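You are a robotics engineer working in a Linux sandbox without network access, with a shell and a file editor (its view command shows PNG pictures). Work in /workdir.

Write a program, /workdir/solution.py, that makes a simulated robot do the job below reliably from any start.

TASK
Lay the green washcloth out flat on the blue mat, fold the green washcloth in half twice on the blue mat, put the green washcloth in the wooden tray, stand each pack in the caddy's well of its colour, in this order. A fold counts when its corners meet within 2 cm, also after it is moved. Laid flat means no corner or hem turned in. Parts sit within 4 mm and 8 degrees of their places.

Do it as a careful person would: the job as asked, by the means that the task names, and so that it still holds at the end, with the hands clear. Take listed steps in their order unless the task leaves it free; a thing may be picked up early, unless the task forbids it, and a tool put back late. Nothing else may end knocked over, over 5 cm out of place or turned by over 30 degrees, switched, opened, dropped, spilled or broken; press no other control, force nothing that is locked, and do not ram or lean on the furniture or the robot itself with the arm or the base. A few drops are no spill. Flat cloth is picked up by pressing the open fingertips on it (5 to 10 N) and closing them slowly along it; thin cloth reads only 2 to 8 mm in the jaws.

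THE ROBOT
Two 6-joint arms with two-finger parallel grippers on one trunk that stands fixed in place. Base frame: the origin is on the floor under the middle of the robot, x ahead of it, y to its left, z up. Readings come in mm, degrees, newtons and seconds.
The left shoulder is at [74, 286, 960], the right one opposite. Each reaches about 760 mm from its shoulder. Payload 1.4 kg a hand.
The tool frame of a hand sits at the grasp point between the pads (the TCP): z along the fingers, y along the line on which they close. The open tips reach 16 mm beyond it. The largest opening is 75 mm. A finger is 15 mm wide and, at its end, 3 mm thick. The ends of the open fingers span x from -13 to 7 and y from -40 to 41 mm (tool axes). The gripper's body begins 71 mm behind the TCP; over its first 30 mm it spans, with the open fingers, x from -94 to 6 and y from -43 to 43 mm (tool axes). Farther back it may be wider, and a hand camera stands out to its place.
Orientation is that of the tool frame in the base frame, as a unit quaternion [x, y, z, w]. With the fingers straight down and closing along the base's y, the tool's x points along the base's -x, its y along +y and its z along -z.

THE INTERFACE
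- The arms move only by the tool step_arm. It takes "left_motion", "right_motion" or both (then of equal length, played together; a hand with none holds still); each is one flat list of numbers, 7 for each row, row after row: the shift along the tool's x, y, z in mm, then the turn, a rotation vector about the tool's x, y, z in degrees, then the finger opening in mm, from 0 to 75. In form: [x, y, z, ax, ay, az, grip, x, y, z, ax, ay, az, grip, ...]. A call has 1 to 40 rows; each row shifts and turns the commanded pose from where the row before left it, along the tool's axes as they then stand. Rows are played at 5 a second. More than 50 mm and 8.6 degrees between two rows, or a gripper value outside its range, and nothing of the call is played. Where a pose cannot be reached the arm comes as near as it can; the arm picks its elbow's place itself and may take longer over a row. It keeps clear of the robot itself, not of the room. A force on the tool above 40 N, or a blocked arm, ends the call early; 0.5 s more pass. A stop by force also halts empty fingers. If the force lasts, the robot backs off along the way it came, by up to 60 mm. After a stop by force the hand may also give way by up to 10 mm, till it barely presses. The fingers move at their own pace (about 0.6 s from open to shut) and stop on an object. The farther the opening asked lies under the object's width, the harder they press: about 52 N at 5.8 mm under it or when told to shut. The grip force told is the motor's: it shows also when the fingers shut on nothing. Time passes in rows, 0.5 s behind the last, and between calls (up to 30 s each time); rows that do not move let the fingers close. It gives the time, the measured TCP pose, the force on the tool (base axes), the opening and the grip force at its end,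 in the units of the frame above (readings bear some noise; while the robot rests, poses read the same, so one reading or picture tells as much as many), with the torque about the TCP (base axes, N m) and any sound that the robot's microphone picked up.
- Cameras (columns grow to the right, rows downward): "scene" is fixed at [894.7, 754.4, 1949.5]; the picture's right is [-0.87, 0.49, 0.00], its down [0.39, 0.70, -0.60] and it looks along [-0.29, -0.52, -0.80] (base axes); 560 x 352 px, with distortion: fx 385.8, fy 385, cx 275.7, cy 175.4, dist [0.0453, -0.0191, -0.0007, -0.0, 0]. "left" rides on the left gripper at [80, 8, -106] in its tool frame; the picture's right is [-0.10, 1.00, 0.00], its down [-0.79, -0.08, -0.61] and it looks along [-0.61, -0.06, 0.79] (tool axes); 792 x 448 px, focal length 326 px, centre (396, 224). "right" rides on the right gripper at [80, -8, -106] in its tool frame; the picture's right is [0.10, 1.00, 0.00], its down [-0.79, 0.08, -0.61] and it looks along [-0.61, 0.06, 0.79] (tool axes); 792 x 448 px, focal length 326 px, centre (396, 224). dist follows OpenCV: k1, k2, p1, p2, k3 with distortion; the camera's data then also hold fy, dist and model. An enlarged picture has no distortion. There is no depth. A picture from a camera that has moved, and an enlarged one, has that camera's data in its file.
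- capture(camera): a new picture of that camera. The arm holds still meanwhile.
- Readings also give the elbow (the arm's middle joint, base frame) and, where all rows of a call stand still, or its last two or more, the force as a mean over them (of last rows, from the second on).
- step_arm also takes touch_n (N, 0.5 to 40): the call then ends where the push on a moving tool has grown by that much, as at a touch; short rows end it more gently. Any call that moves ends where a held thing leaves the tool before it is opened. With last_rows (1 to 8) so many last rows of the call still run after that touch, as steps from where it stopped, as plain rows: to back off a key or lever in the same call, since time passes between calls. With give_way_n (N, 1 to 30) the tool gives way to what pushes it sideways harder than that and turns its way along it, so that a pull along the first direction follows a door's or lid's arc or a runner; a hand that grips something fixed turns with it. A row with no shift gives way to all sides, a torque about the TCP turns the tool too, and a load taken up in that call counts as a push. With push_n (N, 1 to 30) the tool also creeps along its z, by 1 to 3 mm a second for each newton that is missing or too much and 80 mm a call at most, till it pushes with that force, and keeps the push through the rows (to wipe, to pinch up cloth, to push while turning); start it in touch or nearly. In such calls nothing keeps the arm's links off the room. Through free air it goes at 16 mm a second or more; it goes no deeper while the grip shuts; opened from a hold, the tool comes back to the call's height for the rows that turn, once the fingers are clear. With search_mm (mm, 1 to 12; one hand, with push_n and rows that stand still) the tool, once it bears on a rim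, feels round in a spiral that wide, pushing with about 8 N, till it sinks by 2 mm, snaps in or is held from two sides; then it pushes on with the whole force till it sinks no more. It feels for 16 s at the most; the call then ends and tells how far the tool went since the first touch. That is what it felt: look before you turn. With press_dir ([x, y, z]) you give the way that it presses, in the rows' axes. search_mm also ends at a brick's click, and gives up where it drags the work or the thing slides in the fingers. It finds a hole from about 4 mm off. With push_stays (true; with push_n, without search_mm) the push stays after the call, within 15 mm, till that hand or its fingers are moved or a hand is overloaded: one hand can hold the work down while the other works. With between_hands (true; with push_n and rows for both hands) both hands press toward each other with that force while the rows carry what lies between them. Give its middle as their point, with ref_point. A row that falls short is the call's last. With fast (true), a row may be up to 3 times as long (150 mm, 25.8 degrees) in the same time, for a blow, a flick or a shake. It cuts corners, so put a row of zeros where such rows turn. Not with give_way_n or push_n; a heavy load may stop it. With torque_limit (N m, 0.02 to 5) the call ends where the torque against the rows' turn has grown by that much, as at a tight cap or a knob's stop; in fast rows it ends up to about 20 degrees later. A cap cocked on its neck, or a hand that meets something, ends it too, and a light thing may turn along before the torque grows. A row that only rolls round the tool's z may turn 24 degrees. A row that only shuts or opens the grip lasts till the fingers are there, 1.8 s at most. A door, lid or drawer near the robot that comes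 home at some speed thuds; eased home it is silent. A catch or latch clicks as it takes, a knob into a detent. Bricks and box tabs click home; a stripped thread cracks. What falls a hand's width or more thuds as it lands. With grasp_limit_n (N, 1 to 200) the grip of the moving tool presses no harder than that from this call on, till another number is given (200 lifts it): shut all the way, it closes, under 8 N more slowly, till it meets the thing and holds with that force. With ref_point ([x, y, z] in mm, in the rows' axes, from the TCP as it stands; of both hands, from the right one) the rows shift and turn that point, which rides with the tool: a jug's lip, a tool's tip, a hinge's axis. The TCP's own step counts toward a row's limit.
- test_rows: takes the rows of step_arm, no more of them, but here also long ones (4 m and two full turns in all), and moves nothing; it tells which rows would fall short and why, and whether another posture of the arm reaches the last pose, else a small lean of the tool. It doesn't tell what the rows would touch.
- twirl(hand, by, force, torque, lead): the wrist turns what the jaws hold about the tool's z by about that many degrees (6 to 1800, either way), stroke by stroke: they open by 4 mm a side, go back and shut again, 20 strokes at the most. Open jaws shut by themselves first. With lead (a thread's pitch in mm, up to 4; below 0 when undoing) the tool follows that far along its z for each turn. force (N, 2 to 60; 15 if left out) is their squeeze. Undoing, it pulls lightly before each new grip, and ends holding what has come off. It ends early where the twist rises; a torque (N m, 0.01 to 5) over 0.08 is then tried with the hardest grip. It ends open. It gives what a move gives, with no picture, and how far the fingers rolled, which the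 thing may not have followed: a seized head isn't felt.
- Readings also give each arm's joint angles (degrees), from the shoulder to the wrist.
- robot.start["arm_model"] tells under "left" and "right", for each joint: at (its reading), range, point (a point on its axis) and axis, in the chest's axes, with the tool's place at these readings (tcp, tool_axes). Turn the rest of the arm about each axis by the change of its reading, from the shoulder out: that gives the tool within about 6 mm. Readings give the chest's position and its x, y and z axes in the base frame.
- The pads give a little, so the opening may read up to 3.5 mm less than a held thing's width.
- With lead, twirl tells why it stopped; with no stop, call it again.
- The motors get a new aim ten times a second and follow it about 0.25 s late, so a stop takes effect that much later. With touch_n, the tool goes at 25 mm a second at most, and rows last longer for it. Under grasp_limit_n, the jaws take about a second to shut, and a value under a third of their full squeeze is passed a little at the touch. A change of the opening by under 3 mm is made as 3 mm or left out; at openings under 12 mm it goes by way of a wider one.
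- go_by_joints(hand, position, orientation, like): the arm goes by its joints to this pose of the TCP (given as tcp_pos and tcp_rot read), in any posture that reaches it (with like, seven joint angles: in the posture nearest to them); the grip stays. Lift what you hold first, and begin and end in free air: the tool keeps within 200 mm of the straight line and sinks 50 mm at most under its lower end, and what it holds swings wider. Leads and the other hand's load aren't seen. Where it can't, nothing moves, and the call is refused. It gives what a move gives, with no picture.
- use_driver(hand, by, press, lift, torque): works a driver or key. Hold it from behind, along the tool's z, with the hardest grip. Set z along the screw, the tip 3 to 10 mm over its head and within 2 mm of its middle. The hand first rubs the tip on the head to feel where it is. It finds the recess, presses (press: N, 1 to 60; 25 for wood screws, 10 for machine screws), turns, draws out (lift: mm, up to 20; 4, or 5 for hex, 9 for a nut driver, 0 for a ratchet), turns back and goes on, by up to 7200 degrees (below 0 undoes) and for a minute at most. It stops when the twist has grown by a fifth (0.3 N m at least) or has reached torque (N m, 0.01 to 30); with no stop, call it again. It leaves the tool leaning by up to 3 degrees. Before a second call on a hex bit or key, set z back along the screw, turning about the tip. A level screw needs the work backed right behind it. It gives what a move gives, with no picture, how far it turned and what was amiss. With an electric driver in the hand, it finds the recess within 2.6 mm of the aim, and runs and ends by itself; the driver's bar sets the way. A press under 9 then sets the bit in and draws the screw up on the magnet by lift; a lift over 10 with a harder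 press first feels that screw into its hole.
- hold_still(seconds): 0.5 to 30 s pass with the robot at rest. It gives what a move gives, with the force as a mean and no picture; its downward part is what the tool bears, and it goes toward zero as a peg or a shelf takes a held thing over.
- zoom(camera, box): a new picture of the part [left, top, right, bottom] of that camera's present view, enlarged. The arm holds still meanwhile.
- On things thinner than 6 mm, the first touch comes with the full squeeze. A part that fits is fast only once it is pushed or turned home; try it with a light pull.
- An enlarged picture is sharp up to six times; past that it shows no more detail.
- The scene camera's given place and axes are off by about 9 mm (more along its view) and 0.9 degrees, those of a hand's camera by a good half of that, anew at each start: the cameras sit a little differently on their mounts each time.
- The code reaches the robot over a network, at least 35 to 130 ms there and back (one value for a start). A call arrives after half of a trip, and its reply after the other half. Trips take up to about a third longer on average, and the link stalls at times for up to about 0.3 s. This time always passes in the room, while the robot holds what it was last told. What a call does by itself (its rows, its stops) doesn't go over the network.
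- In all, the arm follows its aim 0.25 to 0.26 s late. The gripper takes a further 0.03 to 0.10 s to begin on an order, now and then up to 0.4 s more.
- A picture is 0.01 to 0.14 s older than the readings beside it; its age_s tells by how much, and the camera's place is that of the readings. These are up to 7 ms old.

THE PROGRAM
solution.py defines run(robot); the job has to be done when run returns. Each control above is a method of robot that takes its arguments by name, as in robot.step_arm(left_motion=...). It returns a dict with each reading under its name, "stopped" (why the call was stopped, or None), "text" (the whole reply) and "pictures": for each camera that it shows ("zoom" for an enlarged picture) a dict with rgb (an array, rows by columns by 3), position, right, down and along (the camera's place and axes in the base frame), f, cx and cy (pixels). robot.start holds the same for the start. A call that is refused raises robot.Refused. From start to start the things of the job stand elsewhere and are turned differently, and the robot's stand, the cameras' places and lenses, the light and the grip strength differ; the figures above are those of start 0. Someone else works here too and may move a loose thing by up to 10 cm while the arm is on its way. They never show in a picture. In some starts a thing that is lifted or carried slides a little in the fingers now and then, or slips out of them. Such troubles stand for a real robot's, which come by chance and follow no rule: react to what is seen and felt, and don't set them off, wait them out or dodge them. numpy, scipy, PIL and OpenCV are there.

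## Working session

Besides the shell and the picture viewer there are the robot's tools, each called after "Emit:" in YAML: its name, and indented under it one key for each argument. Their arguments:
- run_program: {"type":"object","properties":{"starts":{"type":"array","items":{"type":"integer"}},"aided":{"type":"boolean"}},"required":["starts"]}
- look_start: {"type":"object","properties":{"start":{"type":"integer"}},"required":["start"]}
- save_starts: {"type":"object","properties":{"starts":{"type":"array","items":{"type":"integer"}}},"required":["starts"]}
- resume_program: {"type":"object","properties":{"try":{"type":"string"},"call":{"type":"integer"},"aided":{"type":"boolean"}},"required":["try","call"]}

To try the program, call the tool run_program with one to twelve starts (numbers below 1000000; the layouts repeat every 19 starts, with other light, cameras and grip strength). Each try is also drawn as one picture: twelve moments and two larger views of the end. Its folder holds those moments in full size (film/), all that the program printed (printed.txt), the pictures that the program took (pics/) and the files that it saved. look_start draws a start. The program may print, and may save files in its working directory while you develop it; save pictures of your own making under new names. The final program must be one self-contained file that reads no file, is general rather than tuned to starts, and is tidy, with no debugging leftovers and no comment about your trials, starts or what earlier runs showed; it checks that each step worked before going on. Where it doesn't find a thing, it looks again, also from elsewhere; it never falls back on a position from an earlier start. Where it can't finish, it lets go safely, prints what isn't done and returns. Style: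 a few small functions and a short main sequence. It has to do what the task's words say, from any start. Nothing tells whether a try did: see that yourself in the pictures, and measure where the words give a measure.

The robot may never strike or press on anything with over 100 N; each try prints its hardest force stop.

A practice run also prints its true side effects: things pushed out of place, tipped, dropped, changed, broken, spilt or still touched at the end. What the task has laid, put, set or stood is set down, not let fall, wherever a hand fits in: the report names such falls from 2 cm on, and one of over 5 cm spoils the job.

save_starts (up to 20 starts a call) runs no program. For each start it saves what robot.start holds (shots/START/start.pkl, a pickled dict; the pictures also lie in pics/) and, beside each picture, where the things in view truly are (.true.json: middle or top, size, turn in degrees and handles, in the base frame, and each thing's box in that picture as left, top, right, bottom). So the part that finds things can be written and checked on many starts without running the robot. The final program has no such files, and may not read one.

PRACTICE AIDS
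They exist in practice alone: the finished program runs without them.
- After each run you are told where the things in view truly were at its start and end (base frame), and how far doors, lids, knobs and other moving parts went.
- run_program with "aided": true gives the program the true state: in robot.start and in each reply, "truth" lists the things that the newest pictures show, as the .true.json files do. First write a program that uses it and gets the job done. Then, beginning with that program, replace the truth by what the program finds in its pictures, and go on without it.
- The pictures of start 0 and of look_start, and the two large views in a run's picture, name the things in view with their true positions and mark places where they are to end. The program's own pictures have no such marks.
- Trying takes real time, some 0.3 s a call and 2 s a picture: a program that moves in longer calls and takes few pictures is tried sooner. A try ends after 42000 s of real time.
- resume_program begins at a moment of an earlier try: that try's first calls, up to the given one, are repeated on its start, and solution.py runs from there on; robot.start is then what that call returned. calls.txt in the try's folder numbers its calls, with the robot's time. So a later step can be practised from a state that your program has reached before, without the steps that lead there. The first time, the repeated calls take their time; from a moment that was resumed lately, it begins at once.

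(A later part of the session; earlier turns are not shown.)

```bash
cd /workdir; cat src/a_core.py src/d_pinch.py
```

```text
"""Flatten, fold and put away a washcloth, then stand six packs in the wells of their colour.

Lengths are in mm and angles in degrees. A pose is a pair (position, rotation matrix) in the base frame.
"""
import itertools

import cv2
import numpy as np
from scipy.ndimage import map_coordinates, minimum_filter1d
from scipy.optimize import least_squares
from scipy.spatial import cKDTree
from scipy.spatial.transform import Rotation

# ---------------------------------------------------------------- the robot and the things

JOINT_RANGE = np.array([[-148, 173], [-88, 118], [28, 175], [-88, 88], [2, 178], [-118, 118]], float)
UPPER_ARM, FOREARM, WRIST, HAND = 264.0, np.array([-60.0, 0, 245]), 74.0, np.array([44.0, 0, 166.3])
JOINT_LAG = np.array([0.26, 0.8, 0.7, 0.5, 0.4, 0.43])    # how far friction keeps a joint behind its aim
JOINT_PLAY = np.array([0.07, 0.0, 0.04, 0.0, 0.05, 0.0])
# An arm's errors: joint zeros (6), base shift (3), camera shift (3), camera turn (3), base lean (2).
USUAL_ERRORS = np.array([0, 0.9, -0.3] + [0] * 13 + [-0.8])
ERROR_SPREAD = np.array([0.4, 0.6, 0.6, 3, 3, 3, 10, 7, 8, 4, 4, 5, 0.5, 0.5, 0.5, 0.3, 0.3])
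TIP = np.array([0.0, 0, 16])                              # the fingers' end, in the tool frame
TABLE = 740.0
MAT_TOP, MAT_SIZE = TABLE + 1, np.array([416.0, 376.0])
UP = np.array([0, 0, 1.0])
PICTURE = np.array([792, 448])


class GiveUp(Exception):
    """A step could not be done."""


# ---------------------------------------------------------------- geometry

def turn(axis, degrees):
    c, s = np.cos(np.radians(degrees)), np.sin(np.radians(degrees))
    return np.array({'x': [[1, 0, 0], [0, c, -s], [0, s, c]],
                     'y': [[c, 0, s], [0, 1, 0], [-s, 0, c]],
                     'z': [[c, -s, 0], [s, c, 0], [0, 0, 1]]}[axis])


def facing(yaw, tilt=0.0):
    """The hand with level jaws, its fingers leaning by tilt from straight down toward the heading yaw."""
    return turn('z', yaw) @ turn('y', 180 - tilt)


def rotvec(matrix):
    return Rotation.from_matrix(matrix).as_rotvec(degrees=True)


def rotmat(vector):
    return Rotation.from_rotvec(vector, degrees=True).as_matrix()


def norm(v):
    return np.linalg.norm(v, axis=-1)


def unit(v):
    return v / (np.linalg.norm(v, axis=-1, keepdims=True) + 1e-12)


def heading(v):
    return np.degrees(np.arctan2(v[1], v[0]))


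def toward(degrees):
    return np.array([np.cos(np.radians(degrees)), np.sin(np.radians(degrees))])


def wrap(degrees, period=360):
    return (degrees + period / 2) % period - period / 2


def at(xy, z):
    return np.array([xy[0], xy[1], z], float)


def shifted(pose, shift):
    return pose[0] + shift, pose[1]


def between(a, b, part):
    return a[0] + (b[0] - a[0]) * part, a[1] @ rotmat(rotvec(a[1].T @ b[1]) * part)


def rows_between(a, b, shift, angle):
    return int(np.ceil(max(norm(b[0] - a[0]) / shift, norm(rotvec(a[1].T @ b[1])) / angle, 1) - 1e-6))


def within_range(q):
    return np.clip(q, JOINT_RANGE[:, 0] + 0.5, JOINT_RANGE[:, 1] - 0.5)


def rectangle(centre, size, yaw):
    corners = np.array([[-1, -1], [1, -1], [1, 1], [-1, 1]]) * np.asarray(size) / 2
    return np.asarray(centre)[:2] + corners @ turn('z', yaw)[:2, :2].T


# ---------------------------------------------------------------- one arm

class Arm:
    """An arm's kinematics, with the errors that lie between its readings and where it truly is."""

    def __init__(self, name):
        self.name, self.side = name, 1 if name == 'left' else -1
        self.base = np.array([60.0, 300.0 * self.side, 960.0])
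        self.errors = USUAL_ERRORS
        self.way = np.zeros(6)          # the way that each joint last turned
        self.lag, self.droop = JOINT_LAG, np.zeros(6)
        along, right = unit(np.array([-0.6095, -0.0605 * self.side, 0.7905])), [-0.0975 * self.side, 0.9952, 0]
        down = unit(np.cross(along, right))
        self.mount = np.array([80.0, 8 * self.side, -106]), np.array([np.cross(down, along), down, along]).T
        self.sightings, self.fingers, self.misses = [], [], []
        self.stopped = False
        self.joints = self.sent = self.aim = self.grip = self.width = self.force = self.lens = None

    def links(self, q):
        """Shoulder, elbow and the two wrist points, then the tool's pose."""
        R = turn('z', -self.side * q[0])
        points = [self.base + R[:, 0] * 20]
        for angle, link in zip(q[1:4], (UP * UPPER_ARM, FOREARM, UP * WRIST)):
            R = R @ turn('y', angle)
            points.append(points[-1] + R @ link)
        R = R @ turn('x', -self.side * (q[4] - 90)) @ turn('z', -self.side * q[5])
        return points, (points[-1] + R @ HAND, R)

    def forward(self, q):
        return self.links(q)[1]

    def inverse(self, pose):
        wrist = pose[0] - pose[1] @ HAND - self.base
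        azimuth = heading(wrist)
        R = turn('z', -azimuth) @ pose[1]
        pitch = heading([R[2, 2], R[0, 2]]) % 360
        R = turn('y', -pitch) @ R
        swing = heading([R[2, 2], -R[1, 2]])
        roll = heading((turn('x', -swing) @ R)[:, 0])
        span = np.array([wrist[2], norm(wrist[:2]) - 20]) - WRIST * toward(pitch)
        fore = norm(FOREARM)
        cosine = (span @ span - UPPER_ARM ** 2 - fore ** 2) / (2 * UPPER_ARM * fore)
        bend = np.degrees(np.arccos(np.clip(cosine, -1, 1)))
        shoulder = heading(span) - heading([UPPER_ARM, 0] + fore * toward(bend))
        elbow = bend + heading([FOREARM[2], -FOREARM[0]])
        return np.array([-self.side * azimuth, shoulder, elbow, pitch - shoulder - elbow,
                         90 - self.side * swing, -self.side * roll])

    def wrist_motor(self, pose):
        """Points round the end of the motor that stands out of the wrist."""
        (_, _, upper, wrist), _ = self.links(self.inverse(pose))
        along, side = unit(wrist - upper), at(toward(self.bearing(wrist) + 90), 0)
        return wrist + 90 * np.cross(along, side) + 31 * toward(np.arange(0, 360, 45)).T @ [along, side]

    def sag(self, q):
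        """How far the weight of the hand bends the elbow and the wrist."""
        points, (p, R) = self.links(q)
        out = toward(-self.side * q[0])
        hand = (p + R @ [-35, 0, -90])[:2] @ out
        elbow, wrist = points[1][:2] @ out, points[2][:2] @ out
        return np.array([0, 0, 0.002 * (hand - elbow) + 0.0025 * (wrist - elbow), 0.003 * (hand - wrist), 0, 0])

    def true_pose(self, q, way, errors):
        p, R = self.forward(q + errors[:6] + self.sag(q) - JOINT_PLAY * way)
        lean = turn('x', errors[15]) @ turn('y', errors[16])
        return self.base + errors[6:9] + lean @ (p - self.base), lean @ R

    def camera_mount(self, errors):
        return self.mount[0] + errors[9:12], rotmat(errors[12:15]) @ self.mount[1]

    def camera_pose(self, pose, errors=None):
        place, axes = self.camera_mount(self.errors if errors is None else errors)
        return pose[0] + pose[1] @ place, pose[1] @ axes

    def readings_for(self, pose):
        lean = turn('x', self.errors[15]) @ turn('y', self.errors[16])
        q = self.inverse((self.base + (pose[0] - self.base - self.errors[6:9]) @ lean, lean.T @ pose[1]))
        return q - self.errors[:6] - self.sag(q)

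    def reaches(self, pose, margin=3.0):
        q = self.readings_for(pose)
        return bool(np.all((q > JOINT_RANGE[:, 0] + margin) & (q < JOINT_RANGE[:, 1] - margin)))

    def leaned(self, pose):
        """The pose, leaned outward about the fingertips by as little as brings it within reach."""
        tip = pose[0] + pose[1] @ TIP
        axis = at(toward(self.bearing(tip) - 90), 0)
        for angle in np.arange(0, 70, 0.5):
            R = rotmat(axis * angle) @ pose[1]
            if self.reaches((tip - R @ TIP, R), 2):
                return tip - R @ TIP, R
        raise GiveUp(f'a place is out of the {self.name} hand\'s reach')

    def bearing(self, point):
        return heading(np.asarray(point)[:2] - self.base[:2])

    @property
    def pose(self):
        return self.true_pose(self.joints, self.way, self.errors)

    @property
    def tip(self):
        p, R = self.pose
        return p + R @ TIP

    def read(self, reply):
        read = np.array(reply[self.name + '_tcp_pos']), Rotation.from_quat(reply[self.name + '_tcp_rot']).as_matrix()
        told = np.delete(np.array(reply[self.name + '_joint angles'], float), 2)
        self.joints = least_squares(lambda q: np.r_[self.forward(q)[0] - read[0], (q - told) * 2], told).x
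        self.width, self.force = reply[self.name + '_gripper_width'], np.array(reply[self.name + '_force'])

    def forget_command(self):
        self.sent, self.aim = self.joints.copy(), self.pose

    def row_to(self, q):
        (p0, R0), (p1, R1) = self.forward(self.sent), self.forward(q)
        self.sent = q
        return [*(R0.T @ (p1 - p0)), *rotvec(R0.T @ R1), self.grip]


# ---------------------------------------------------------------- pictures

class View:
    """A picture together with the pose of its camera."""

    def __init__(self, picture, pose=None):
        self.rgb = np.ascontiguousarray(picture['rgb'])
        self.hsv = cv2.cvtColor(cv2.GaussianBlur(self.rgb, (0, 0), 0.8), cv2.COLOR_RGB2HSV)
        self.focal = np.array([picture['f'], picture.get('fy', picture['f'])])
        self.centre = np.array([picture['cx'], picture['cy']]) - 0.5
        self.place, self.axes = pose or (np.array(picture['position']),
                                         np.array([picture['right'], picture['down'], picture['along']]).T)

    def rays(self, pixels):
        """Directions in the camera's own axes."""
        flat = (np.asarray(pixels, float) - self.centre) / self.focal
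        return np.concatenate([flat, np.ones(flat.shape[:-1] + (1,))], -1)

    def on_level(self, pixels, z):
        rays = self.rays(pixels) @ self.axes.T
        return self.place + rays * ((z - self.place[2]) / np.minimum(rays[..., 2:], -1e-3))

    def pixels(self, points):
        local = (np.asarray(points, float) - self.place) @ self.axes
        return local[..., :2] / np.maximum(local[..., 2:], 1e-3) * self.focal + self.centre

    def inside(self, pixels, margin=0):
        return np.all((pixels >= margin) & (pixels <= np.array(self.rgb.shape[1::-1]) - 1 - margin), -1)

    def coloured(self, hue, spread, saturation, value=35):
        off = np.abs(wrap(self.hsv[..., 0].astype(float) - hue, 180))
        return (off <= spread) & (self.hsv[..., 1] >= saturation) & (self.hsv[..., 2] >= value)


def sample(image, pixels):
    return map_coordinates(image.astype(np.float32), [pixels[..., 1], pixels[..., 0]], order=1, mode='nearest')


def morph(mask, operation, size):
    disc = cv2.getStructuringElement(cv2.MORPH_ELLIPSE, (size, size))
    return cv2.morphologyEx(mask.astype(np.uint8), operation, disc) > 0


def outlines(mask, least_area):
    """The outer contours of a mask's blobs, the largest first."""
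    found, _ = cv2.findContours(mask.astype(np.uint8), cv2.RETR_EXTERNAL, cv2.CHAIN_APPROX_NONE)
    return [c[:, 0].astype(float) for c in sorted(found, key=cv2.contourArea, reverse=True)
            if cv2.contourArea(c) >= least_area]


def sharpen_outline(outline, image, reach=4.0):
    """Move each point of an outline to where the image falls most steeply outward; also gives the normals."""
    along = unit(np.roll(outline, -4, 0) - np.roll(outline, 4, 0))
    normals = np.c_[-along[:, 1], along[:, 0]]
    steps = np.arange(-reach, reach + 0.1, 0.25)
    fall = -np.gradient(sample(image, outline[:, None] + normals[:, None] * steps[:, None]), axis=1)
    weight = np.clip(fall - 0.5 * fall.max(1, keepdims=True), 0, None) + 1e-9
    return outline + normals * ((weight @ steps) / weight.sum(1))[:, None], normals


# ---------------------------------------------------------------- moving

class Rig:
    """Both arms, moved in true poses."""

    def __init__(self, robot):
        self.robot = robot
        self.left, self.right = self.arms = Arm('left'), Arm('right')
        for arm in self.arms:
            arm.read(robot.start)
            arm.forget_command()
            arm.grip = min(75.0, arm.width)
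            arm.lens = {key: robot.start['pictures'][arm.name][key] for key in ('f', 'cx', 'cy')}
        self.mat = None     # x, y and yaw
        self.wall = self.tray = None

    def other(self, arm):
        return self.right if arm is self.left else self.left

    def wall_room(self, arm, pose, width):
        points = np.concatenate([*hand_points(pose, width), arm.wrist_motor(pose)])
        return np.inf if self.wall is None else self.wall.distance(points).min()

    def play(self, rows, **options):
        """Play rows; tells whether all of them ran as given."""
        for first in range(0, len(next(iter(rows.values()))), 40):
            motions = {arm.name + '_motion': [float(x) for row in part[first:first + 40] for x in row]
                       for arm, part in rows.items()}
            self.reply = self.robot.step_arm(**motions, **options)
            for arm in self.arms:
                arm.read(self.reply)
            astray = [arm for arm in rows if first + 40 >= len(rows[arm])
                      and np.abs(arm.sent - arm.joints).max() > 6 and not options]
            if self.reply['stopped'] or 'short' in self.reply['text'] or astray:
                for arm in rows:
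                    arm.forget_command()
                    arm.stopped = True
                return False
        return True

    def follow(self, paths, rest=0, grip=None, **options):
        """Play one row for each set of joint readings, aiming ahead of each joint by its friction.

        Given a grip, the jaws go evenly to that opening on the way.
        """
        goals = {}
        for arm, path in paths.items():
            goals[arm], last = [], arm.readings_for(arm.aim)
            for q in map(within_range, path):
                arm.way = np.clip(arm.way + (q - last) / 0.1, -1, 1)
                goals[arm].append(within_range(q + arm.droop + (arm.lag + JOINT_PLAY) * arm.way))
                last = q
            goals[arm] += ([goals[arm][-1]] + [within_range(last + arm.droop + JOINT_PLAY * arm.way)] * rest)[:rest]
            arm.aim = arm.true_pose(last, 0, arm.errors)
        rows = {arm: [] for arm in paths}
        for done, step in enumerate(zip(*goals.values())):
            parts = max(rows_between(arm.forward(arm.sent), arm.forward(q), 46, 8) for arm, q in zip(goals, step))
            for arm, q in zip(goals, step):
                if grip is not None:
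                    arm.grip = grip + (arm.grip - grip) * (1 - 1 / max(1, len(paths[arm]) - done))
                rows[arm] += [arm.row_to(q) for q in np.linspace(arm.sent, q, parts + (parts > 1) + 1)[1:]]
        return self.play(rows, **options)

    def move(self, routes, step=25.0, rest=0, **options):
        """Take hands along straight lines through their lists of poses, in step with each other."""
        paths = {arm: [] for arm in routes}
        last = {arm: arm.aim for arm in routes}
        for poses in zip(*routes.values()):
            goal = dict(zip(routes, poses))
            count = max(rows_between(last[arm], goal[arm], step, 5.5) for arm in routes)
            for arm in routes:
                paths[arm] += [arm.readings_for(arm.leaned(between(last[arm], goal[arm], (k + 1) / count)))
                               for k in range(count)]
            last = goal
        return self.follow(paths, rest, **options)

    def swing(self, goals, step=36.0, rest=2):
        """Take hands to poses by turning their joints evenly, without dipping or nearing the wall on the way."""
        for arm in goals:
            self.renew_command(arm)
            arm.lag, arm.droop = JOINT_LAG, np.zeros(6)
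        ends = {arm: (arm.readings_for(arm.aim), arm.readings_for(arm.leaned(pose))) for arm, pose in goals.items()}
        count = 1
        for arm, (a, b) in ends.items():
            poses = [arm.forward(q) for q in np.linspace(a, b, 11)]
            for (p0, R0), (p1, R1) in zip(poses, poses[1:]):
                count = max(count, 10 * norm(p1 - p0) / step, 10 * norm(rotvec(R0.T @ R1)) / 5.5)
        paths = {}
        for arm, (a, b) in ends.items():
            path = np.linspace(a, b, int(np.ceil(count)) + 1)
            poses = [arm.true_pose(q, 0, arm.errors) for q in path]
            room = np.array([[0, min(25, self.wall_room(arm, pose, arm.grip)), pose[0][2]] for pose in poses])
            lacks = np.maximum(0, np.linspace(room[0], room[-1], len(room)) - room)
            paths[arm] = [q if norm(lack) < 1 else arm.readings_for(arm.leaned(shifted(pose, lack)))
                          for q, pose, lack in zip(path, poses, lacks)][1:]
        return self.follow(paths, rest)

    def renew_command(self, arm):
        """After a stop the robot's own commanded pose is unknown: set it anew."""
        if arm.stopped:
            p, R = arm.forward(arm.sent)
            try:
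                arm.read(self.robot.go_by_joints(hand=arm.name, position=p.tolist(),
                                                 orientation=Rotation.from_matrix(R).as_quat().tolist()))
                arm.stopped = False
            except self.robot.Refused:
                pass

    def settle(self, arms, within=1.5, tries=4):
        """Nudge the joints until the fingertips are where they were aimed, learning their friction and load."""
        for _ in range(tries):
            off = [arm for arm in arms if norm(arm.tip - arm.aim[0] - arm.aim[1] @ TIP) > within]
            if not off:
                return True
            rows = {}
            for arm in off:
                miss = np.clip(arm.readings_for(arm.aim) + JOINT_PLAY * arm.way - arm.joints, -0.8, 0.8)
                arm.droop = np.clip(arm.droop + 0.45 * miss * arm.way ** 2, -1, 1)
                arm.lag = np.clip(arm.lag + 0.45 * miss * arm.way, 0.3 * JOINT_LAG, 1.8 * JOINT_LAG)
                push = np.clip(miss / 0.12, -1, 1) ** 3
                arm.way = np.where(np.abs(push) > 0.5, np.sign(miss), arm.way)
                goal = arm.readings_for(arm.aim) + arm.droop + JOINT_PLAY * arm.way
                rows[arm] = [arm.row_to(within_range(q)) for q in [goal + arm.lag * push] * 3 + [goal]]
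            self.play(rows)
        return False

    def set_grip(self, arms, width, rows=1, **options):
        """Bring the jaws to an opening, evenly over so many rows."""
        steps = {arm: np.linspace(arm.grip, width, rows + 1)[1:] for arm in arms}
        for arm in arms:
            arm.grip = width
        sway = 0.6 * (-1) ** np.arange(rows + rows % 2)     # rows that do not move would each wait for the fingers
        return self.play({arm: [[x, 0, 0, 0, 0, 0, w] for x, w in zip([*sway, 0], [*steps[arm], width, width])]
                          for arm in arms}, **options)

    def look(self, arm, box=None):
        if box is None:
            picture = self.robot.capture(camera=arm.name)['pictures'][arm.name]
        else:
            picture = self.robot.zoom(camera=arm.name, box=[int(x) for x in box])['pictures']['zoom']
        view = View(picture, arm.camera_pose(arm.pose))
        view.arm, view.joints, view.way, view.width = arm, arm.joints.copy(), arm.way.copy(), arm.width
        return view


# ---------------------------------------------------------------- handling the cloth

HOVER = TABLE + 75
PINCH_HEIGHTS = (TABLE - 5, HOVER)


def on_mat(rig, ideal, size):
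    """The place nearest to the ideal one where a rectangle of this size lies well within the mat."""
    axes, room = turn('z', rig.mat[2])[:2, :2], (MAT_SIZE - size) / 2 - 12
    return rig.mat[:2] + axes @ np.clip((ideal - rig.mat[:2]) @ axes, -room, room)


def cloth_blocks(rig):
    """What the hands keep clear of while they work on the cloth: the packs' side of the table and the tray's walls."""
    walls = [Block(rig.tray.centre + (TRAY / 2 - 3) * toward(rig.tray.yaw + k), TRAY_TOP, (6, TRAY), rig.tray.yaw + k)
             for k in range(0, 360, 90)]
    return [Block(rig.mat[:2] + 485 * toward(rig.mat[2] - 90), 855, (1500, 600), rig.mat[2])] + walls


def holds(arm):
    return arm.grip == 0 and arm.width > 0.9


def softness(arm, point):
    """By how many mm an arm yields to a newton from below."""
    return np.clip((norm(point - arm.base[:2]) / 330) ** 1.6, 0.5, 1.6)


def press(rig, spots, layers):
    """Lower the fingertips onto so many layers until each hand presses with about 7 N; gives the heights aimed at."""
    heights = {arm: MAT_TOP + 2.5 * layers - 5 * softness(arm, p) for arm, (p, _) in spots.items()}
    for _ in range(4):
        rig.move({arm: [tip_pose(p, heights[arm], R)] for arm, (p, R) in spots.items()}, 7)
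        if all(arm.force[2] > 6.2 for arm in spots):
            break
        for arm, (p, _) in spots.items():
            heights[arm] -= np.clip((7.5 - arm.force[2]) * softness(arm, p), 0, 4)
    return heights


def hover(rig, spots, width):
    """Bring open hands over their spots, each given as (point, orientation); an idle hand is parked first."""
    for arm in rig.arms:
        if arm not in spots and norm(arm.aim[0] - parked(arm)[0]) > 30:
            rig.swing({arm: parked(arm)})
        arm.grip = width if arm in spots else arm.grip
    return rig.swing({arm: tip_pose(p, HOVER, R) for arm, (p, R) in spots.items()})


def work_jaws(rig, arms, width, rows, still=None):
    """Open or shut the jaws slowly; given a point, the finger nearer to it stays in its place."""
    if still is None:
        return rig.set_grip(arms, width, rows)
    ends = {}
    for arm in arms:
        jaws = arm.aim[1][:, 1] * np.sign(arm.aim[1][:2, 1] @ (still - arm.tip[:2]))
        ends[arm] = [shifted(arm.aim, jaws * (arm.width - max(width, 5)) / 2)]
    travel = max(norm(end[0] - arm.aim[0]) for arm, (end,) in ends.items())
    return rig.move(ends, travel / rows + 0.01, rest=1, grip=width)


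def pinch(rig, spots, still=None, layers=1):
    """Press the open fingertips on the cloth, close them slowly and ease off; tells whether all hands hold."""
    rig.move({arm: [tip_pose(p, TABLE + 28, R)] for arm, (p, R) in spots.items()}, 20, rest=2)
    rig.settle(spots, 2.0, 1)
    press(rig, spots, layers)
    if not work_jaws(rig, spots, 0, 12, still):
        rig.set_grip(spots, 0, rows=2)
    rig.move({arm: [tip_pose(arm.tip, TABLE + 14, R)] for arm, (_, R) in spots.items()}, 8)
    return all(holds(arm) for arm in spots)


def let_go(rig, arms, width=30.0, still=None):
    work_jaws(rig, arms, width, 4, still)
    rig.move({arm: [shifted(arm.aim, UP * 25), shifted(arm.aim, UP * max(30, HOVER + 35 - arm.tip[2]))] for arm in arms}, 15)


def slip_out(rig, arm, width):
    """Open a leaning hand without pressing its lower finger down, and draw it back along its fingers."""
    jaws = arm.aim[1][:, 1]
    arm.grip = width
    rig.move({arm: [shifted(arm.aim, jaws * np.clip(3 * jaws[2], -1, 1) * (width - arm.width) / 2)]}, 4, rest=2)
    back = -35 * arm.aim[1][:, 2]
    rig.move({arm: [shifted(arm.aim, back * [1.3, 1.3, 1]), shifted(arm.aim, back + UP * 60)]}, 12)


def set_down(rig, arms):
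    """After a miss or a slip: take the empty hands away, and lay down what the others still hold."""
    for arm in sorted(arms, key=holds):
        if holds(arm) and arm.tip[2] > TABLE + 35:
            spot = on_mat(rig, np.array([350, 130 * arm.side]), 100)
            rig.swing({arm: tip_pose(spot, TABLE + 20, facing(arm.bearing(spot)))}, 22)
        let_go(rig, [arm], max(30.0, arm.grip))
        rig.swing({arm: parked(arm)})
    return False


def carry_hem(rig, span, way, stops, step=25.0, rest=1):
    """Carry a hem with both hands, so far apart, through stops given as its (middle, yaw, height over the table)."""
    routes = {arm: [] for arm in rig.arms}
    try:
        for arm, (middle, yaw, height) in itertools.product(rig.arms, stops):
            point, R = middle + arm.side * span / 2 * toward(yaw + 90), facing(yaw - 10 * arm.side * way)
            lean = tilt_of(arm.leaned(tip_pose(point, TABLE + height, R))[1])     # lifts the cloth's edge, and so all of it
            routes[arm].append(tip_pose(point, TABLE + height - 1.4 * lean * np.clip(height / 200 - 0.2, 0, 1), R))
        return rig.move(routes, step, rest) and all(holds(arm) for arm in rig.arms)
    except GiveUp:
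        return False


def slide(rig, cloth, goal, turned):
    """Press the open fingertips on the cloth, and slide it to a goal while turning it by so many degrees."""
    plans, long = [], turn('z', cloth.yaw)[:2, cloth.size.argmax()] * cloth.size.max()
    for arm, along, off in itertools.product(rig.arms, (0, -0.14, 0.14, -0.27, 0.27), range(-60, 61, 15)):
        ends = cloth.centre + along * long, goal + along * turn('z', turned)[:2, :2] @ long
        yaw = arm.bearing(cloth.centre) + off - turned / 2
        Rs = [leaning(arm, point, PINCH_HEIGHTS, yaw + part * turned, most=48) for part, point in enumerate(ends)]
        if all(R is not None and clearance(tip_pose(point, TABLE, R), 70, cloth_blocks(rig)) > 9 for point, R in zip(ends, Rs)):
            plans.append((max(map(tilt_of, Rs)) + 80 * abs(along) + 0.1 * abs(off), arm, ends, Rs))
    if not plans:
        return False
    _, arm, ends, Rs = min(plans, key=lambda plan: plan[0])
    hover(rig, {arm: (ends[0], Rs[0])}, 70)
    height = press(rig, {arm: (ends[0], Rs[0])}, 2)[arm]
    last = tip_pose(ends[1], height + 7 * (softness(arm, ends[0]) - softness(arm, ends[1])), Rs[1])
    rig.move({arm: [last]}, 10, rest=1)
    rig.move({arm: [shifted(last, UP * 25), shifted(last, UP * 100)]}, 15)
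    return True
```

```bash
cd /workdir; cat src/e_clothsight.py src/c_sight.py src/c_room.py src/i_main.py
```

```text
# ---------------------------------------------------------------- seeing the cloth and the tray

CLOTH, TRAY, TRAY_TOP, TRAY_FLOOR = 254.0, 205.0, TABLE + 40, TABLE + 5
ONE_LAYER, TWO_LAYERS, FOUR_LAYERS = (TABLE + 4,), (TABLE + 7,), (TABLE + 6, TABLE + 16)    # heights of the outline


def is_cloth(view):
    red, green, blue = cv2.split(cv2.GaussianBlur(view.rgb, (0, 0), 0.8).astype(float))
    return green - np.maximum(red, blue) > 0.15 * green + 2


def is_tray(view):
    red, _, blue = cv2.split(cv2.GaussianBlur(view.rgb, (0, 0), 1.0) + 1.0)
    warmth = np.log(red / blue)
    warmth -= np.median(np.r_[0, warmth[is_wood(view)]])
    return morph(morph((warmth > 0.21) & (warmth < 0.7) & view.coloured(26, 16, 20), cv2.MORPH_CLOSE, 5), cv2.MORPH_OPEN, 5)


class Shape:
    """An outline on the table, counter-clockwise, with the smallest rectangle round it."""

    def __init__(self, outline, levels, unseen):
        self.levels, self.unseen = levels, unseen
        self.area = cv2.contourArea(outline.astype(np.float32), oriented=True)
        outline, self.area = outline[::1 if self.area > 0 else -1], abs(self.area)
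        run = np.r_[0, np.cumsum(norm(np.diff(outline, axis=0)))]
        self.outline = np.array([np.interp(np.arange(0, run[-1], 2.0), run, part) for part in outline.T]).T
        centre, size, yaw = cv2.minAreaRect(self.outline.astype(np.float32))
        self.centre, self.yaw = np.array(centre), wrap(yaw, 90)
        self.size = np.array(size if abs(wrap(yaw, 180)) < 45 else size[::-1])
        self.box = rectangle(self.centre, self.size, self.yaw)      # near right, far right, far left, near left

    def angles(self, reach):
        """The inner angle at each point, between the chords to the points so many mm before and after it."""
        before, after = (np.roll(self.outline, k * reach // 2, 0) - self.outline for k in (1, -1))
        return (heading(before.T) - heading(after.T)) % 360

    def corners(self):
        """The outline's corners in their order, as (index, the way inward, how unlike a cloth's own corner it is)."""
        fine, wide = self.angles(10), self.angles(28)
        both, found = fine + wide, []
        for k in np.nonzero((both == minimum_filter1d(both, 21, mode='wrap')) & (wide < 132))[0]:
            flanks = self.outline[[k - 17, (k + 17) % len(both)]] - self.outline[k]
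            found.append((k, unit(unit(flanks).sum(0)), max(0, fine[k] - 100) + abs(wide[k] - 85)))
        return found

    def tip(self, outward):
        return self.outline[(self.outline @ toward(outward)).argmax()]

    def tips(self):
        """The outline's points that lie farthest toward the box's corners."""
        return np.array([self.tip(self.yaw + angle) for angle in (-135, -45, 45, 135)])

    def fills(self, low, high, slack):
        """Whether it is a rectangle with sides in these ranges, whose corners lack no more than the slack."""
        lacking = max(norm(self.outline - corner).min() for corner in self.box)
        return bool(np.all((self.size > low) & (self.size < high)) and lacking < slack and not len(self.unseen))


def shapes(rig, views, is_thing, levels):
    """The things of one colour to the left of the packs, the largest first; each part is taken from the best picture."""
    step, layers = 2.0, []
    grids = np.array([level_grid(rig.mat[:2] - [330, 200], rig.mat[:2] + [420, 660], step, z) for z in levels])
    for view in views:
        thing = is_thing(view)
        shown = seen_on(view, ~hidden_by_hand(view, 18) | thing & ~hidden_by_hand(view, 0), grids).all(0)
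        layers.append((shown, shown * sample(thing, view.pixels(grids)).min(0)))
    known, cover = np.zeros(grids.shape[1:3], bool), np.zeros(grids.shape[1:3])
    for shown, thing in sorted(layers, key=lambda layer: -layer[1].sum()):
        known, cover = known | shown, np.where(known, cover, thing)
    cover, found = cv2.GaussianBlur(cover, (0, 0), 0.6), []
    for cells in outlines(cover > 0.5, 4000 / step ** 2):
        cut = sample(morph(~known, cv2.MORPH_DILATE, 5), cells) > 0.5
        outline = grids[0, 0, 0, :2] + step * sharpen_outline(cells, cover, 2.0)[0][:, ::-1]
        found.append(Shape(outline, levels, outline[cut & (cut.sum() > 3)]))
    return found


def best_view(rig, arm, points):
    """The pose from which a camera sees most of the points past shut or open fingers, from as steeply as may be."""
    view, opened = (blank_view(arm, parked(arm), width) for width in (0, 75))
    free, (place, axes) = ~hidden_by_hand(view, 18) | ~hidden_by_hand(opened, 18), arm.camera_mount(arm.errors)
    middle, options = (points.min(0) + points.max(0)) / 2, []
    for off, tilt, ahead, aside in itertools.product(range(-90, 91, 30), range(-30, 41, 10), (22, 28, 34), (-18, 0, 18)):
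        R = facing(arm.bearing(middle) + off, tilt)
        ray, view.axes = R @ turn('y', -ahead) @ turn('x', aside)[:, 2], R @ axes
        for height in (280, 320, 360, 400, 440) if ray[2] < -0.5 else ():
            view.place = middle + ray * height / ray[2]
            pixels = view.pixels(points)
            columns, rows = pixels[view.inside(pixels, 6)].astype(int).T
            cost = np.degrees(np.arccos(-ray[2])) + 0.02 * height + 0.04 * abs(off) + 0.1 * abs(aside)
            options.append((cost - 160 * free[rows, columns].sum() / len(points), (view.place - R @ place, R)))
    for _, pose in sorted(options, key=lambda option: option[0]):
        if pose[0][0] > 225 and arm.side * pose[0][1] > -90 and arm.reaches(pose, 5) and clearance(pose, 75, []) > 40:
            return pose
    raise GiveUp('a part of the table cannot be looked at')


def ring(centre, radius, z):
    return np.array([at(centre + radius * toward(angle), z) for angle in range(0, 360, 10)])


def see(rig, find, places, radius):
    """Look at places in turn until find gives a shape, and then from as many sides as it takes to see all of it."""
    arm, views, places = rig.left, [], list(places)
    wanted = ring(places.pop(0), radius, TABLE)
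    for _ in range(len(places) + 4):
        arm.grip = 0.0
        rig.swing({arm: best_view(rig, arm, wanted), rig.right: parked(rig.right)})
        for width in (0, 75):
            if width:
                rig.set_grip([arm], width, rows=4)
            views.append(rig.look(arm))
            shape = find(views)
            if shape is not None and not len(shape.unseen):
                return shape
        if shape is not None:
            wanted = np.concatenate([ring(point, 45, TABLE)[::6] for point in shape.unseen[::1 + len(shape.unseen) // 12]]
                                    + [ring(shape.centre, shape.size.mean() / 2, TABLE)])
        elif places:
            wanted = ring(places.pop(0), radius, TABLE)
    return shape


def table_places(rig):
    return [rig.mat[:2] + offset for offset in ([0, 0], [-60, 340], [200, 300], [80, 520])]


def see_cloth(rig, levels=ONE_LAYER):
    def find(views):
        return next(iter(shapes(rig, views, is_cloth, levels)), None)

    rough = find([View(rig.robot.capture(camera='scene')['pictures']['scene'])])
    places = table_places(rig) if rough is None else [rough.centre] + table_places(rig)
    cloth = see(rig, find, places, 190 if rough is None else min(190, norm(rough.size) / 2 + 20))
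    if cloth is None:
        raise GiveUp('the washcloth was not found')
    return cloth


def fit_tray(shape):
    """How much of the tray's square an outline follows at best, and that square."""
    def score(fits):
        out = np.array([np.abs((shape.outline - fit[:2]) @ turn('z', fit[2])[:2, :2]).max(1) for fit in fits]) - TRAY / 2
        return np.sum(1 / (1 + (out / 5) ** 2), 1) / (2 * TRAY)

    fit, share = max((climb(score, [*shape.centre, shape.yaw + off], [12, 12, 4], 5) for off in (-20, 0, 20)),
                     key=lambda fit: fit[1])
    return share, Shape(rectangle(fit[:2], (TRAY, TRAY), fit[2])[[0, 1, 2, 3, 0]], shape.levels, shape.unseen[:0])


def tray_in(rig, views):
    """The tray's square, or else a brown shape that is not all seen and may be a part of it."""
    found = [shape for shape in shapes(rig, views, is_tray, (TABLE + 3, TRAY_TOP - 2)) if shape.size.max() < 1.7 * TRAY]
    share, square = max(map(fit_tray, found), key=lambda fit: fit[0], default=(0, None))
    return square if share > 0.66 else next((shape for shape in found if len(shape.unseen)), None)


def see_tray(rig, views=()):
    rough = tray_in(rig, views) or rig.tray
    places = ([rough.centre] if rough else []) + table_places(rig)[::-1]
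    tray = see(rig, lambda views: tray_in(rig, views), places, 165)
    if tray is None or len(tray.unseen):
        raise GiveUp('the wooden tray was not found')
    rig.tray = tray


def cloth_edges(view, z):
    """Where a picture's green edges lie if they are at the height z, and which of its pixels are free of the hand."""
    free = ~hidden_by_hand(view, 12)
    edges = np.concatenate([np.zeros((0, 2))] + outlines(is_cloth(view), 300))
    return view.on_level(edges[view.inside(edges, 2) & (sample(free, edges) > 0.5)], z)[:, :2], free


def free_corner(view, outward, near, radius):
    """The tip of the square corner that sticks out farthest in a heading, near a point; None if there is none."""
    edges, _ = cloth_edges(view, ONE_LAYER[0])
    edges = edges[norm(edges - near[:2]) < radius]
    if len(edges) < 50:
        return None
    tip = edges[(edges @ toward(outward)).argmax()]
    flanks = edges[np.abs(norm(edges - tip) - 15) < 3] - tip
    sides = wrap(heading(flanks.T) - outward + 180)
    if not (sides > 0).any() or not (sides < 0).any() or not 72 < sides.max() - sides.min() < 108:
        return None
    return tip


def realign(cloth, view, point, radius, guess=np.zeros(3)):
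    """How the outline near a point must shift and turn to lie on the edges that a picture shows; None if it won't."""
    edges, free = cloth_edges(view, cloth.levels[0])
    near = cloth.outline[norm(cloth.outline - point) < radius]
    near = near[seen_on(view, free, np.c_[near, np.full(len(near), cloth.levels[0])])] - point
    if len(edges) < 20 or len(near) < 12:
        return None
    tree = cKDTree(edges)

    def score(fits):
        moved = np.array([near @ turn('z', fit[2])[:2, :2].T + fit[:2] for fit in fits])
        gaps = tree.query(point + moved, distance_upper_bound=40)[0]
        return np.mean(1 / (1 + (gaps / 3) ** 2), 1) - norm((fits - guess) * [0.002, 0.002, 0.004])

    fit, agreement = climb(score, guess, [7, 7, 2], 6)
    return fit if agreement > 0.42 else None


# ---------------------------------------------------------------- looking at the table

def covered_by(view, parts, margin):
    """The pixels within the hulls of sets of points."""
    mask = np.zeros(view.rgb.shape[:2], np.uint8)
    for part in parts:
        cv2.fillConvexPoly(mask, cv2.convexHull(np.clip(view.pixels(part), -9000, 9000).astype(np.int32)), 1)
    return morph(mask, cv2.MORPH_DILATE, 2 * margin + 1)


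def hidden_by_hand(view, margin=6):
    """The pixels that the camera's own hand may cover."""
    if not hasattr(view, 'arm'):
        return np.zeros(view.rgb.shape[:2], bool)
    place, axes = view.arm.camera_mount(view.arm.errors)
    fingers, body = hand_shape(view.width)
    parts = (*np.split(fingers, 2), body[body[:, 2] > -95])
    return covered_by(view, [view.place + (part - place) @ axes @ view.axes.T for part in parts], margin)


def find_wall(rig, views):
    """The pale blue wall on the robot's right stands where the table's warm colour ends."""
    grid = level_grid(rig.mat[:2] + [-120, -800], rig.mat[:2] + [300, -200], 4.0, TABLE)
    warmth = []
    for view in views:
        red, blue = (sample(view.rgb[..., k], view.pixels(grid)) + 1 for k in (0, 2))
        warmth.append(np.ma.array(np.log(red / blue), mask=~seen_on(view, ~hidden_by_hand(view), grid)))
    profile = np.ma.median(np.ma.concatenate(warmth), 0)
    cool, warm = np.percentile(profile.compressed(), [15, 85])
    gain = np.cumsum((profile - 0.65 * cool - 0.35 * warm).filled(0))
    rig.wall = Block([0, grid[0, gain.argmin(), 1] - 1000], 3000, (4000, 2000))


def viewpoint(rig, arm, point, yaw, distance):
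    """A steep view of a point from a heading, with the point clear of the fingers; None if out of reach."""
    for tilt, nearer in itertools.product((0, 5, -5, 10, -10, 15, -15, 20, -20, 25, 30, 35), (1, 0.88)):
        R = facing(yaw, tilt)
        pose = point - facing(yaw, tilt + 22)[:, 2] * distance * nearer - R @ arm.mount[0], R
        if (arm.reaches(pose, 5) and pose[0][0] > 190 and pose[0][2] > 900 and arm.side * pose[0][1] > -60
                and clearance(pose, 0, []) > 40 and rig.wall_room(arm, pose, 0) > 40):
            return pose
    return None


def viewpoints(rig, arm, point, count, distance):
    """Views of a point from headings that lie far apart, the nearest to the hand first."""
    found = [viewpoint(rig, arm, point, arm.bearing(point) + off, distance) for off in range(-75, 76, 15)]
    found = [pose for pose in found if pose]
    found = [pose for pose in found if tilt_of(pose[1]) < min(tilt_of(R) for _, R in found) + 16]
    picks = np.linspace(0, len(found) - 1, count) if count > 1 else [(len(found) - 1) / 2]
    found = [found[k] for k in np.unique(np.round(picks).astype(int))] if found else []
    turns = [norm(arm.readings_for(pose) - arm.joints) for pose in found]
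    return found[::-1] if turns and turns[-1] < turns[0] else found


def survey(rig, arm, point, count=2, distance=470.0):
    views, arm.grip = [], 0.0
    for pose in viewpoints(rig, arm, point, count, distance):
        rig.swing({arm: pose})
        views.append(rig.look(arm))
    return views


def blank_view(arm, pose, width=0.0):
    view = View({'rgb': np.zeros((*PICTURE[::-1], 3), np.uint8), **arm.lens}, arm.camera_pose(pose))
    view.arm, view.width = arm, width
    return view


def close_look(rig, arm, points):
    """An enlarged picture that holds the points, or the plain one where they fill it."""
    pixels = blank_view(arm, arm.pose).pixels(points)
    low, high = pixels.min(0), pixels.max(0)
    size = PICTURE * np.clip(((high - low) / PICTURE).max(), 1 / 6, 1)
    corner = np.clip((low + high - size) / 2, 0, PICTURE - size)
    return rig.look(arm, None if size[0] > 0.7 * PICTURE[0] else [*corner, *(corner + size)])


def climb(score, start, steps, rounds=4):
    """The parameters near the start that score best, by ever finer grids; score takes rows of parameters."""
    pattern = np.array(list(itertools.product((0, -1, 1, -2, 2)[:5 if len(start) < 4 else 3], repeat=len(start))))
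    best, steps = np.array(start, float), np.array(steps, float)
    for _ in range(rounds):
        scores = score(best + pattern * steps)
        best, steps = best + pattern[scores.argmax()] * steps, steps * (0.5 if len(start) < 4 else 0.7)
    return best, scores.max()


# ---------------------------------------------------------------- keeping clear

class Block:
    """An upright box with rounded edges that stands on the table; a cylinder has no size, only a radius."""

    def __init__(self, centre, top, size=(0, 0), yaw=0.0, radius=0.0):
        self.centre, self.top, self.radius = np.array(centre[:2], float), top, radius
        self.size, self.yaw = np.array(size, float), yaw

    def distance(self, points):
        out = np.abs((points[..., :2] - self.centre) @ turn('z', self.yaw)[:2, :2]) - self.size / 2
        side = norm(np.maximum(out, 0)) + np.minimum(out.max(-1), 0) - self.radius
        above = points[..., 2] - self.top
        return np.where((side > 0) & (above > 0), np.hypot(side, above), np.maximum(side, above))


TRUNK = [Block((-338, 0), 855, (1000, 850)), Block((60, 300), 1026, radius=64), Block((60, -300), 1026, radius=64)]


def box_points(xs, ys, zs, step=14):
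    axes = [np.linspace(a, b, int(np.ceil(abs(b - a) / step)) + 1) for a, b in (xs, ys, zs)]
    return np.array(list(itertools.product(*axes)))


def hand_shape(width, shapes={}):
    """Points of the fingers and of the rest of the hand, in the tool frame."""
    half = int(np.ceil(width / 2))
    if half not in shapes:
        finger = np.concatenate([box_points((back, 7), (half, half + thick), (z, z), 9) for z, back, thick in
                                 ((16, -7, 3), (5, -12, 4), (-8, -17, 7), (-22, -23, 11), (-36, -32, 15), (-50, -42, 19))])
        wide = max(45, half + 24)
        body = np.concatenate([box_points((-94, 7), (-wide, wide), (-62, -62)), box_points((-94, 7), (-wide, wide), (-90, -90), 25),
                               box_points((-78, -10), (-34, 34), (-200, -115), 34), box_points((-10, 76), (0, 0), (-122, -122)),
                               box_points((72, 102), (-22, 22), (-130, -98), 16)])
        shapes[half] = np.concatenate([finger, finger * [1, -1, 1]]), body
    return shapes[half]


def hand_points(pose, width):
    return [pose[0] + part @ pose[1].T for part in hand_shape(width)]


def clearance(pose, width, blocks):
    """The least distance from a hand to the blocks, and from all but its fingers to the table; none near the trunk."""
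    fingers, body = hand_points(pose, width)
    points = np.concatenate([fingers, body])
    needed = np.where((points - pose[0]) @ pose[1][:, 0] > 10, 6, 23)      # the camera may come closer
    if any((block.distance(points) < needed).any() for block in TRUNK):
        return -100.0
    return min([body[:, 2].min() - TABLE] + [block.distance(points).min() for block in blocks])


def tip_pose(point, z, R):
    """The pose that has the fingertips over a point, their lowest corner at the height z."""
    return at(point, z + 6.5 * abs(R[2, 0])) - R @ TIP, R


def leaning(arm, point, heights, yaw, least=0, most=80, roll=0):
    """The most upright hand of this heading and roll that reaches the point at all the heights; None if none does."""
    away = 1 if abs(wrap(yaw - arm.bearing(point))) <= 90 else -1
    for tilt in range(least, most + 1, 3):
        R = turn('z', yaw) @ turn('x', roll) @ facing(0, away * tilt)
        if all(arm.reaches(tip_pose(point, z, R)) for z in heights):
            return R
    return None


def tilt_of(R):
    return np.degrees(np.arccos(np.clip(-R[2, 2], -1, 1)))


def yaw_of(R):
    return heading(R[:, 1]) - 90


def hand_poses(arm, point, heights, yaw, blocks, width, slack=60, period=360):
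    """Hand orientations that work at a point, as (cost, R): the nearer the heading and the more upright, the cheaper."""
    found = []
    for flip, off in itertools.product(range(0, 360, period), range(-slack, slack + 1, 15)):
        R = leaning(arm, point, heights, yaw + flip + off)
        if R is not None and all(clearance(tip_pose(point, z, R), width, blocks) > 9 for z in heights):
            roll = abs(wrap(yaw_of(R) - arm.bearing(point)))
            found.append((abs(off) + 0.6 * tilt_of(R) + 0.3 * max(0, roll - 60), R))
    return sorted(found, key=lambda item: item[0])


# ---------------------------------------------------------------- the job

def stand_down(rig):
    """Set down on the mat whatever a hand still holds, and take both hands out of the way."""
    for arm in rig.arms:
        if holds(arm) and rig.mat is not None:
            above = at(on_mat(rig, np.array([400, 100 * arm.side]), 100), PACKS_TOP + 90), arm.aim[1]
            rig.move({arm: [lifted(arm, arm.aim, above[0][2])]}, 18)
            rig.swing({arm: above}, 25)
            rig.move({arm: [(at(above[0], TABLE + 25), above[1])]}, 10, touch_n=8)
            let_go(rig, [arm], min(75.0, arm.width + 25))
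        rig.move({arm: [lifted(arm, arm.aim, PACKS_TOP + 50)]}, 18)
        rig.swing({arm: parked(arm)})


def run(robot):
    rig = Rig(robot)
    undone = ['fold the washcloth and put it in the tray', 'stand the packs in their wells']
    try:
        views = calibrate(rig)
        find_wall(rig, views)
        see_tray(rig, views)
        put_cloth_away(rig)
        undone.pop(0)
        stand_packs(rig)
        print('All done.')
    except (GiveUp, robot.Refused) as trouble:
        print(f'Not done: {"; ".join(undone)} ({trouble}).')
    stand_down(rig)
```

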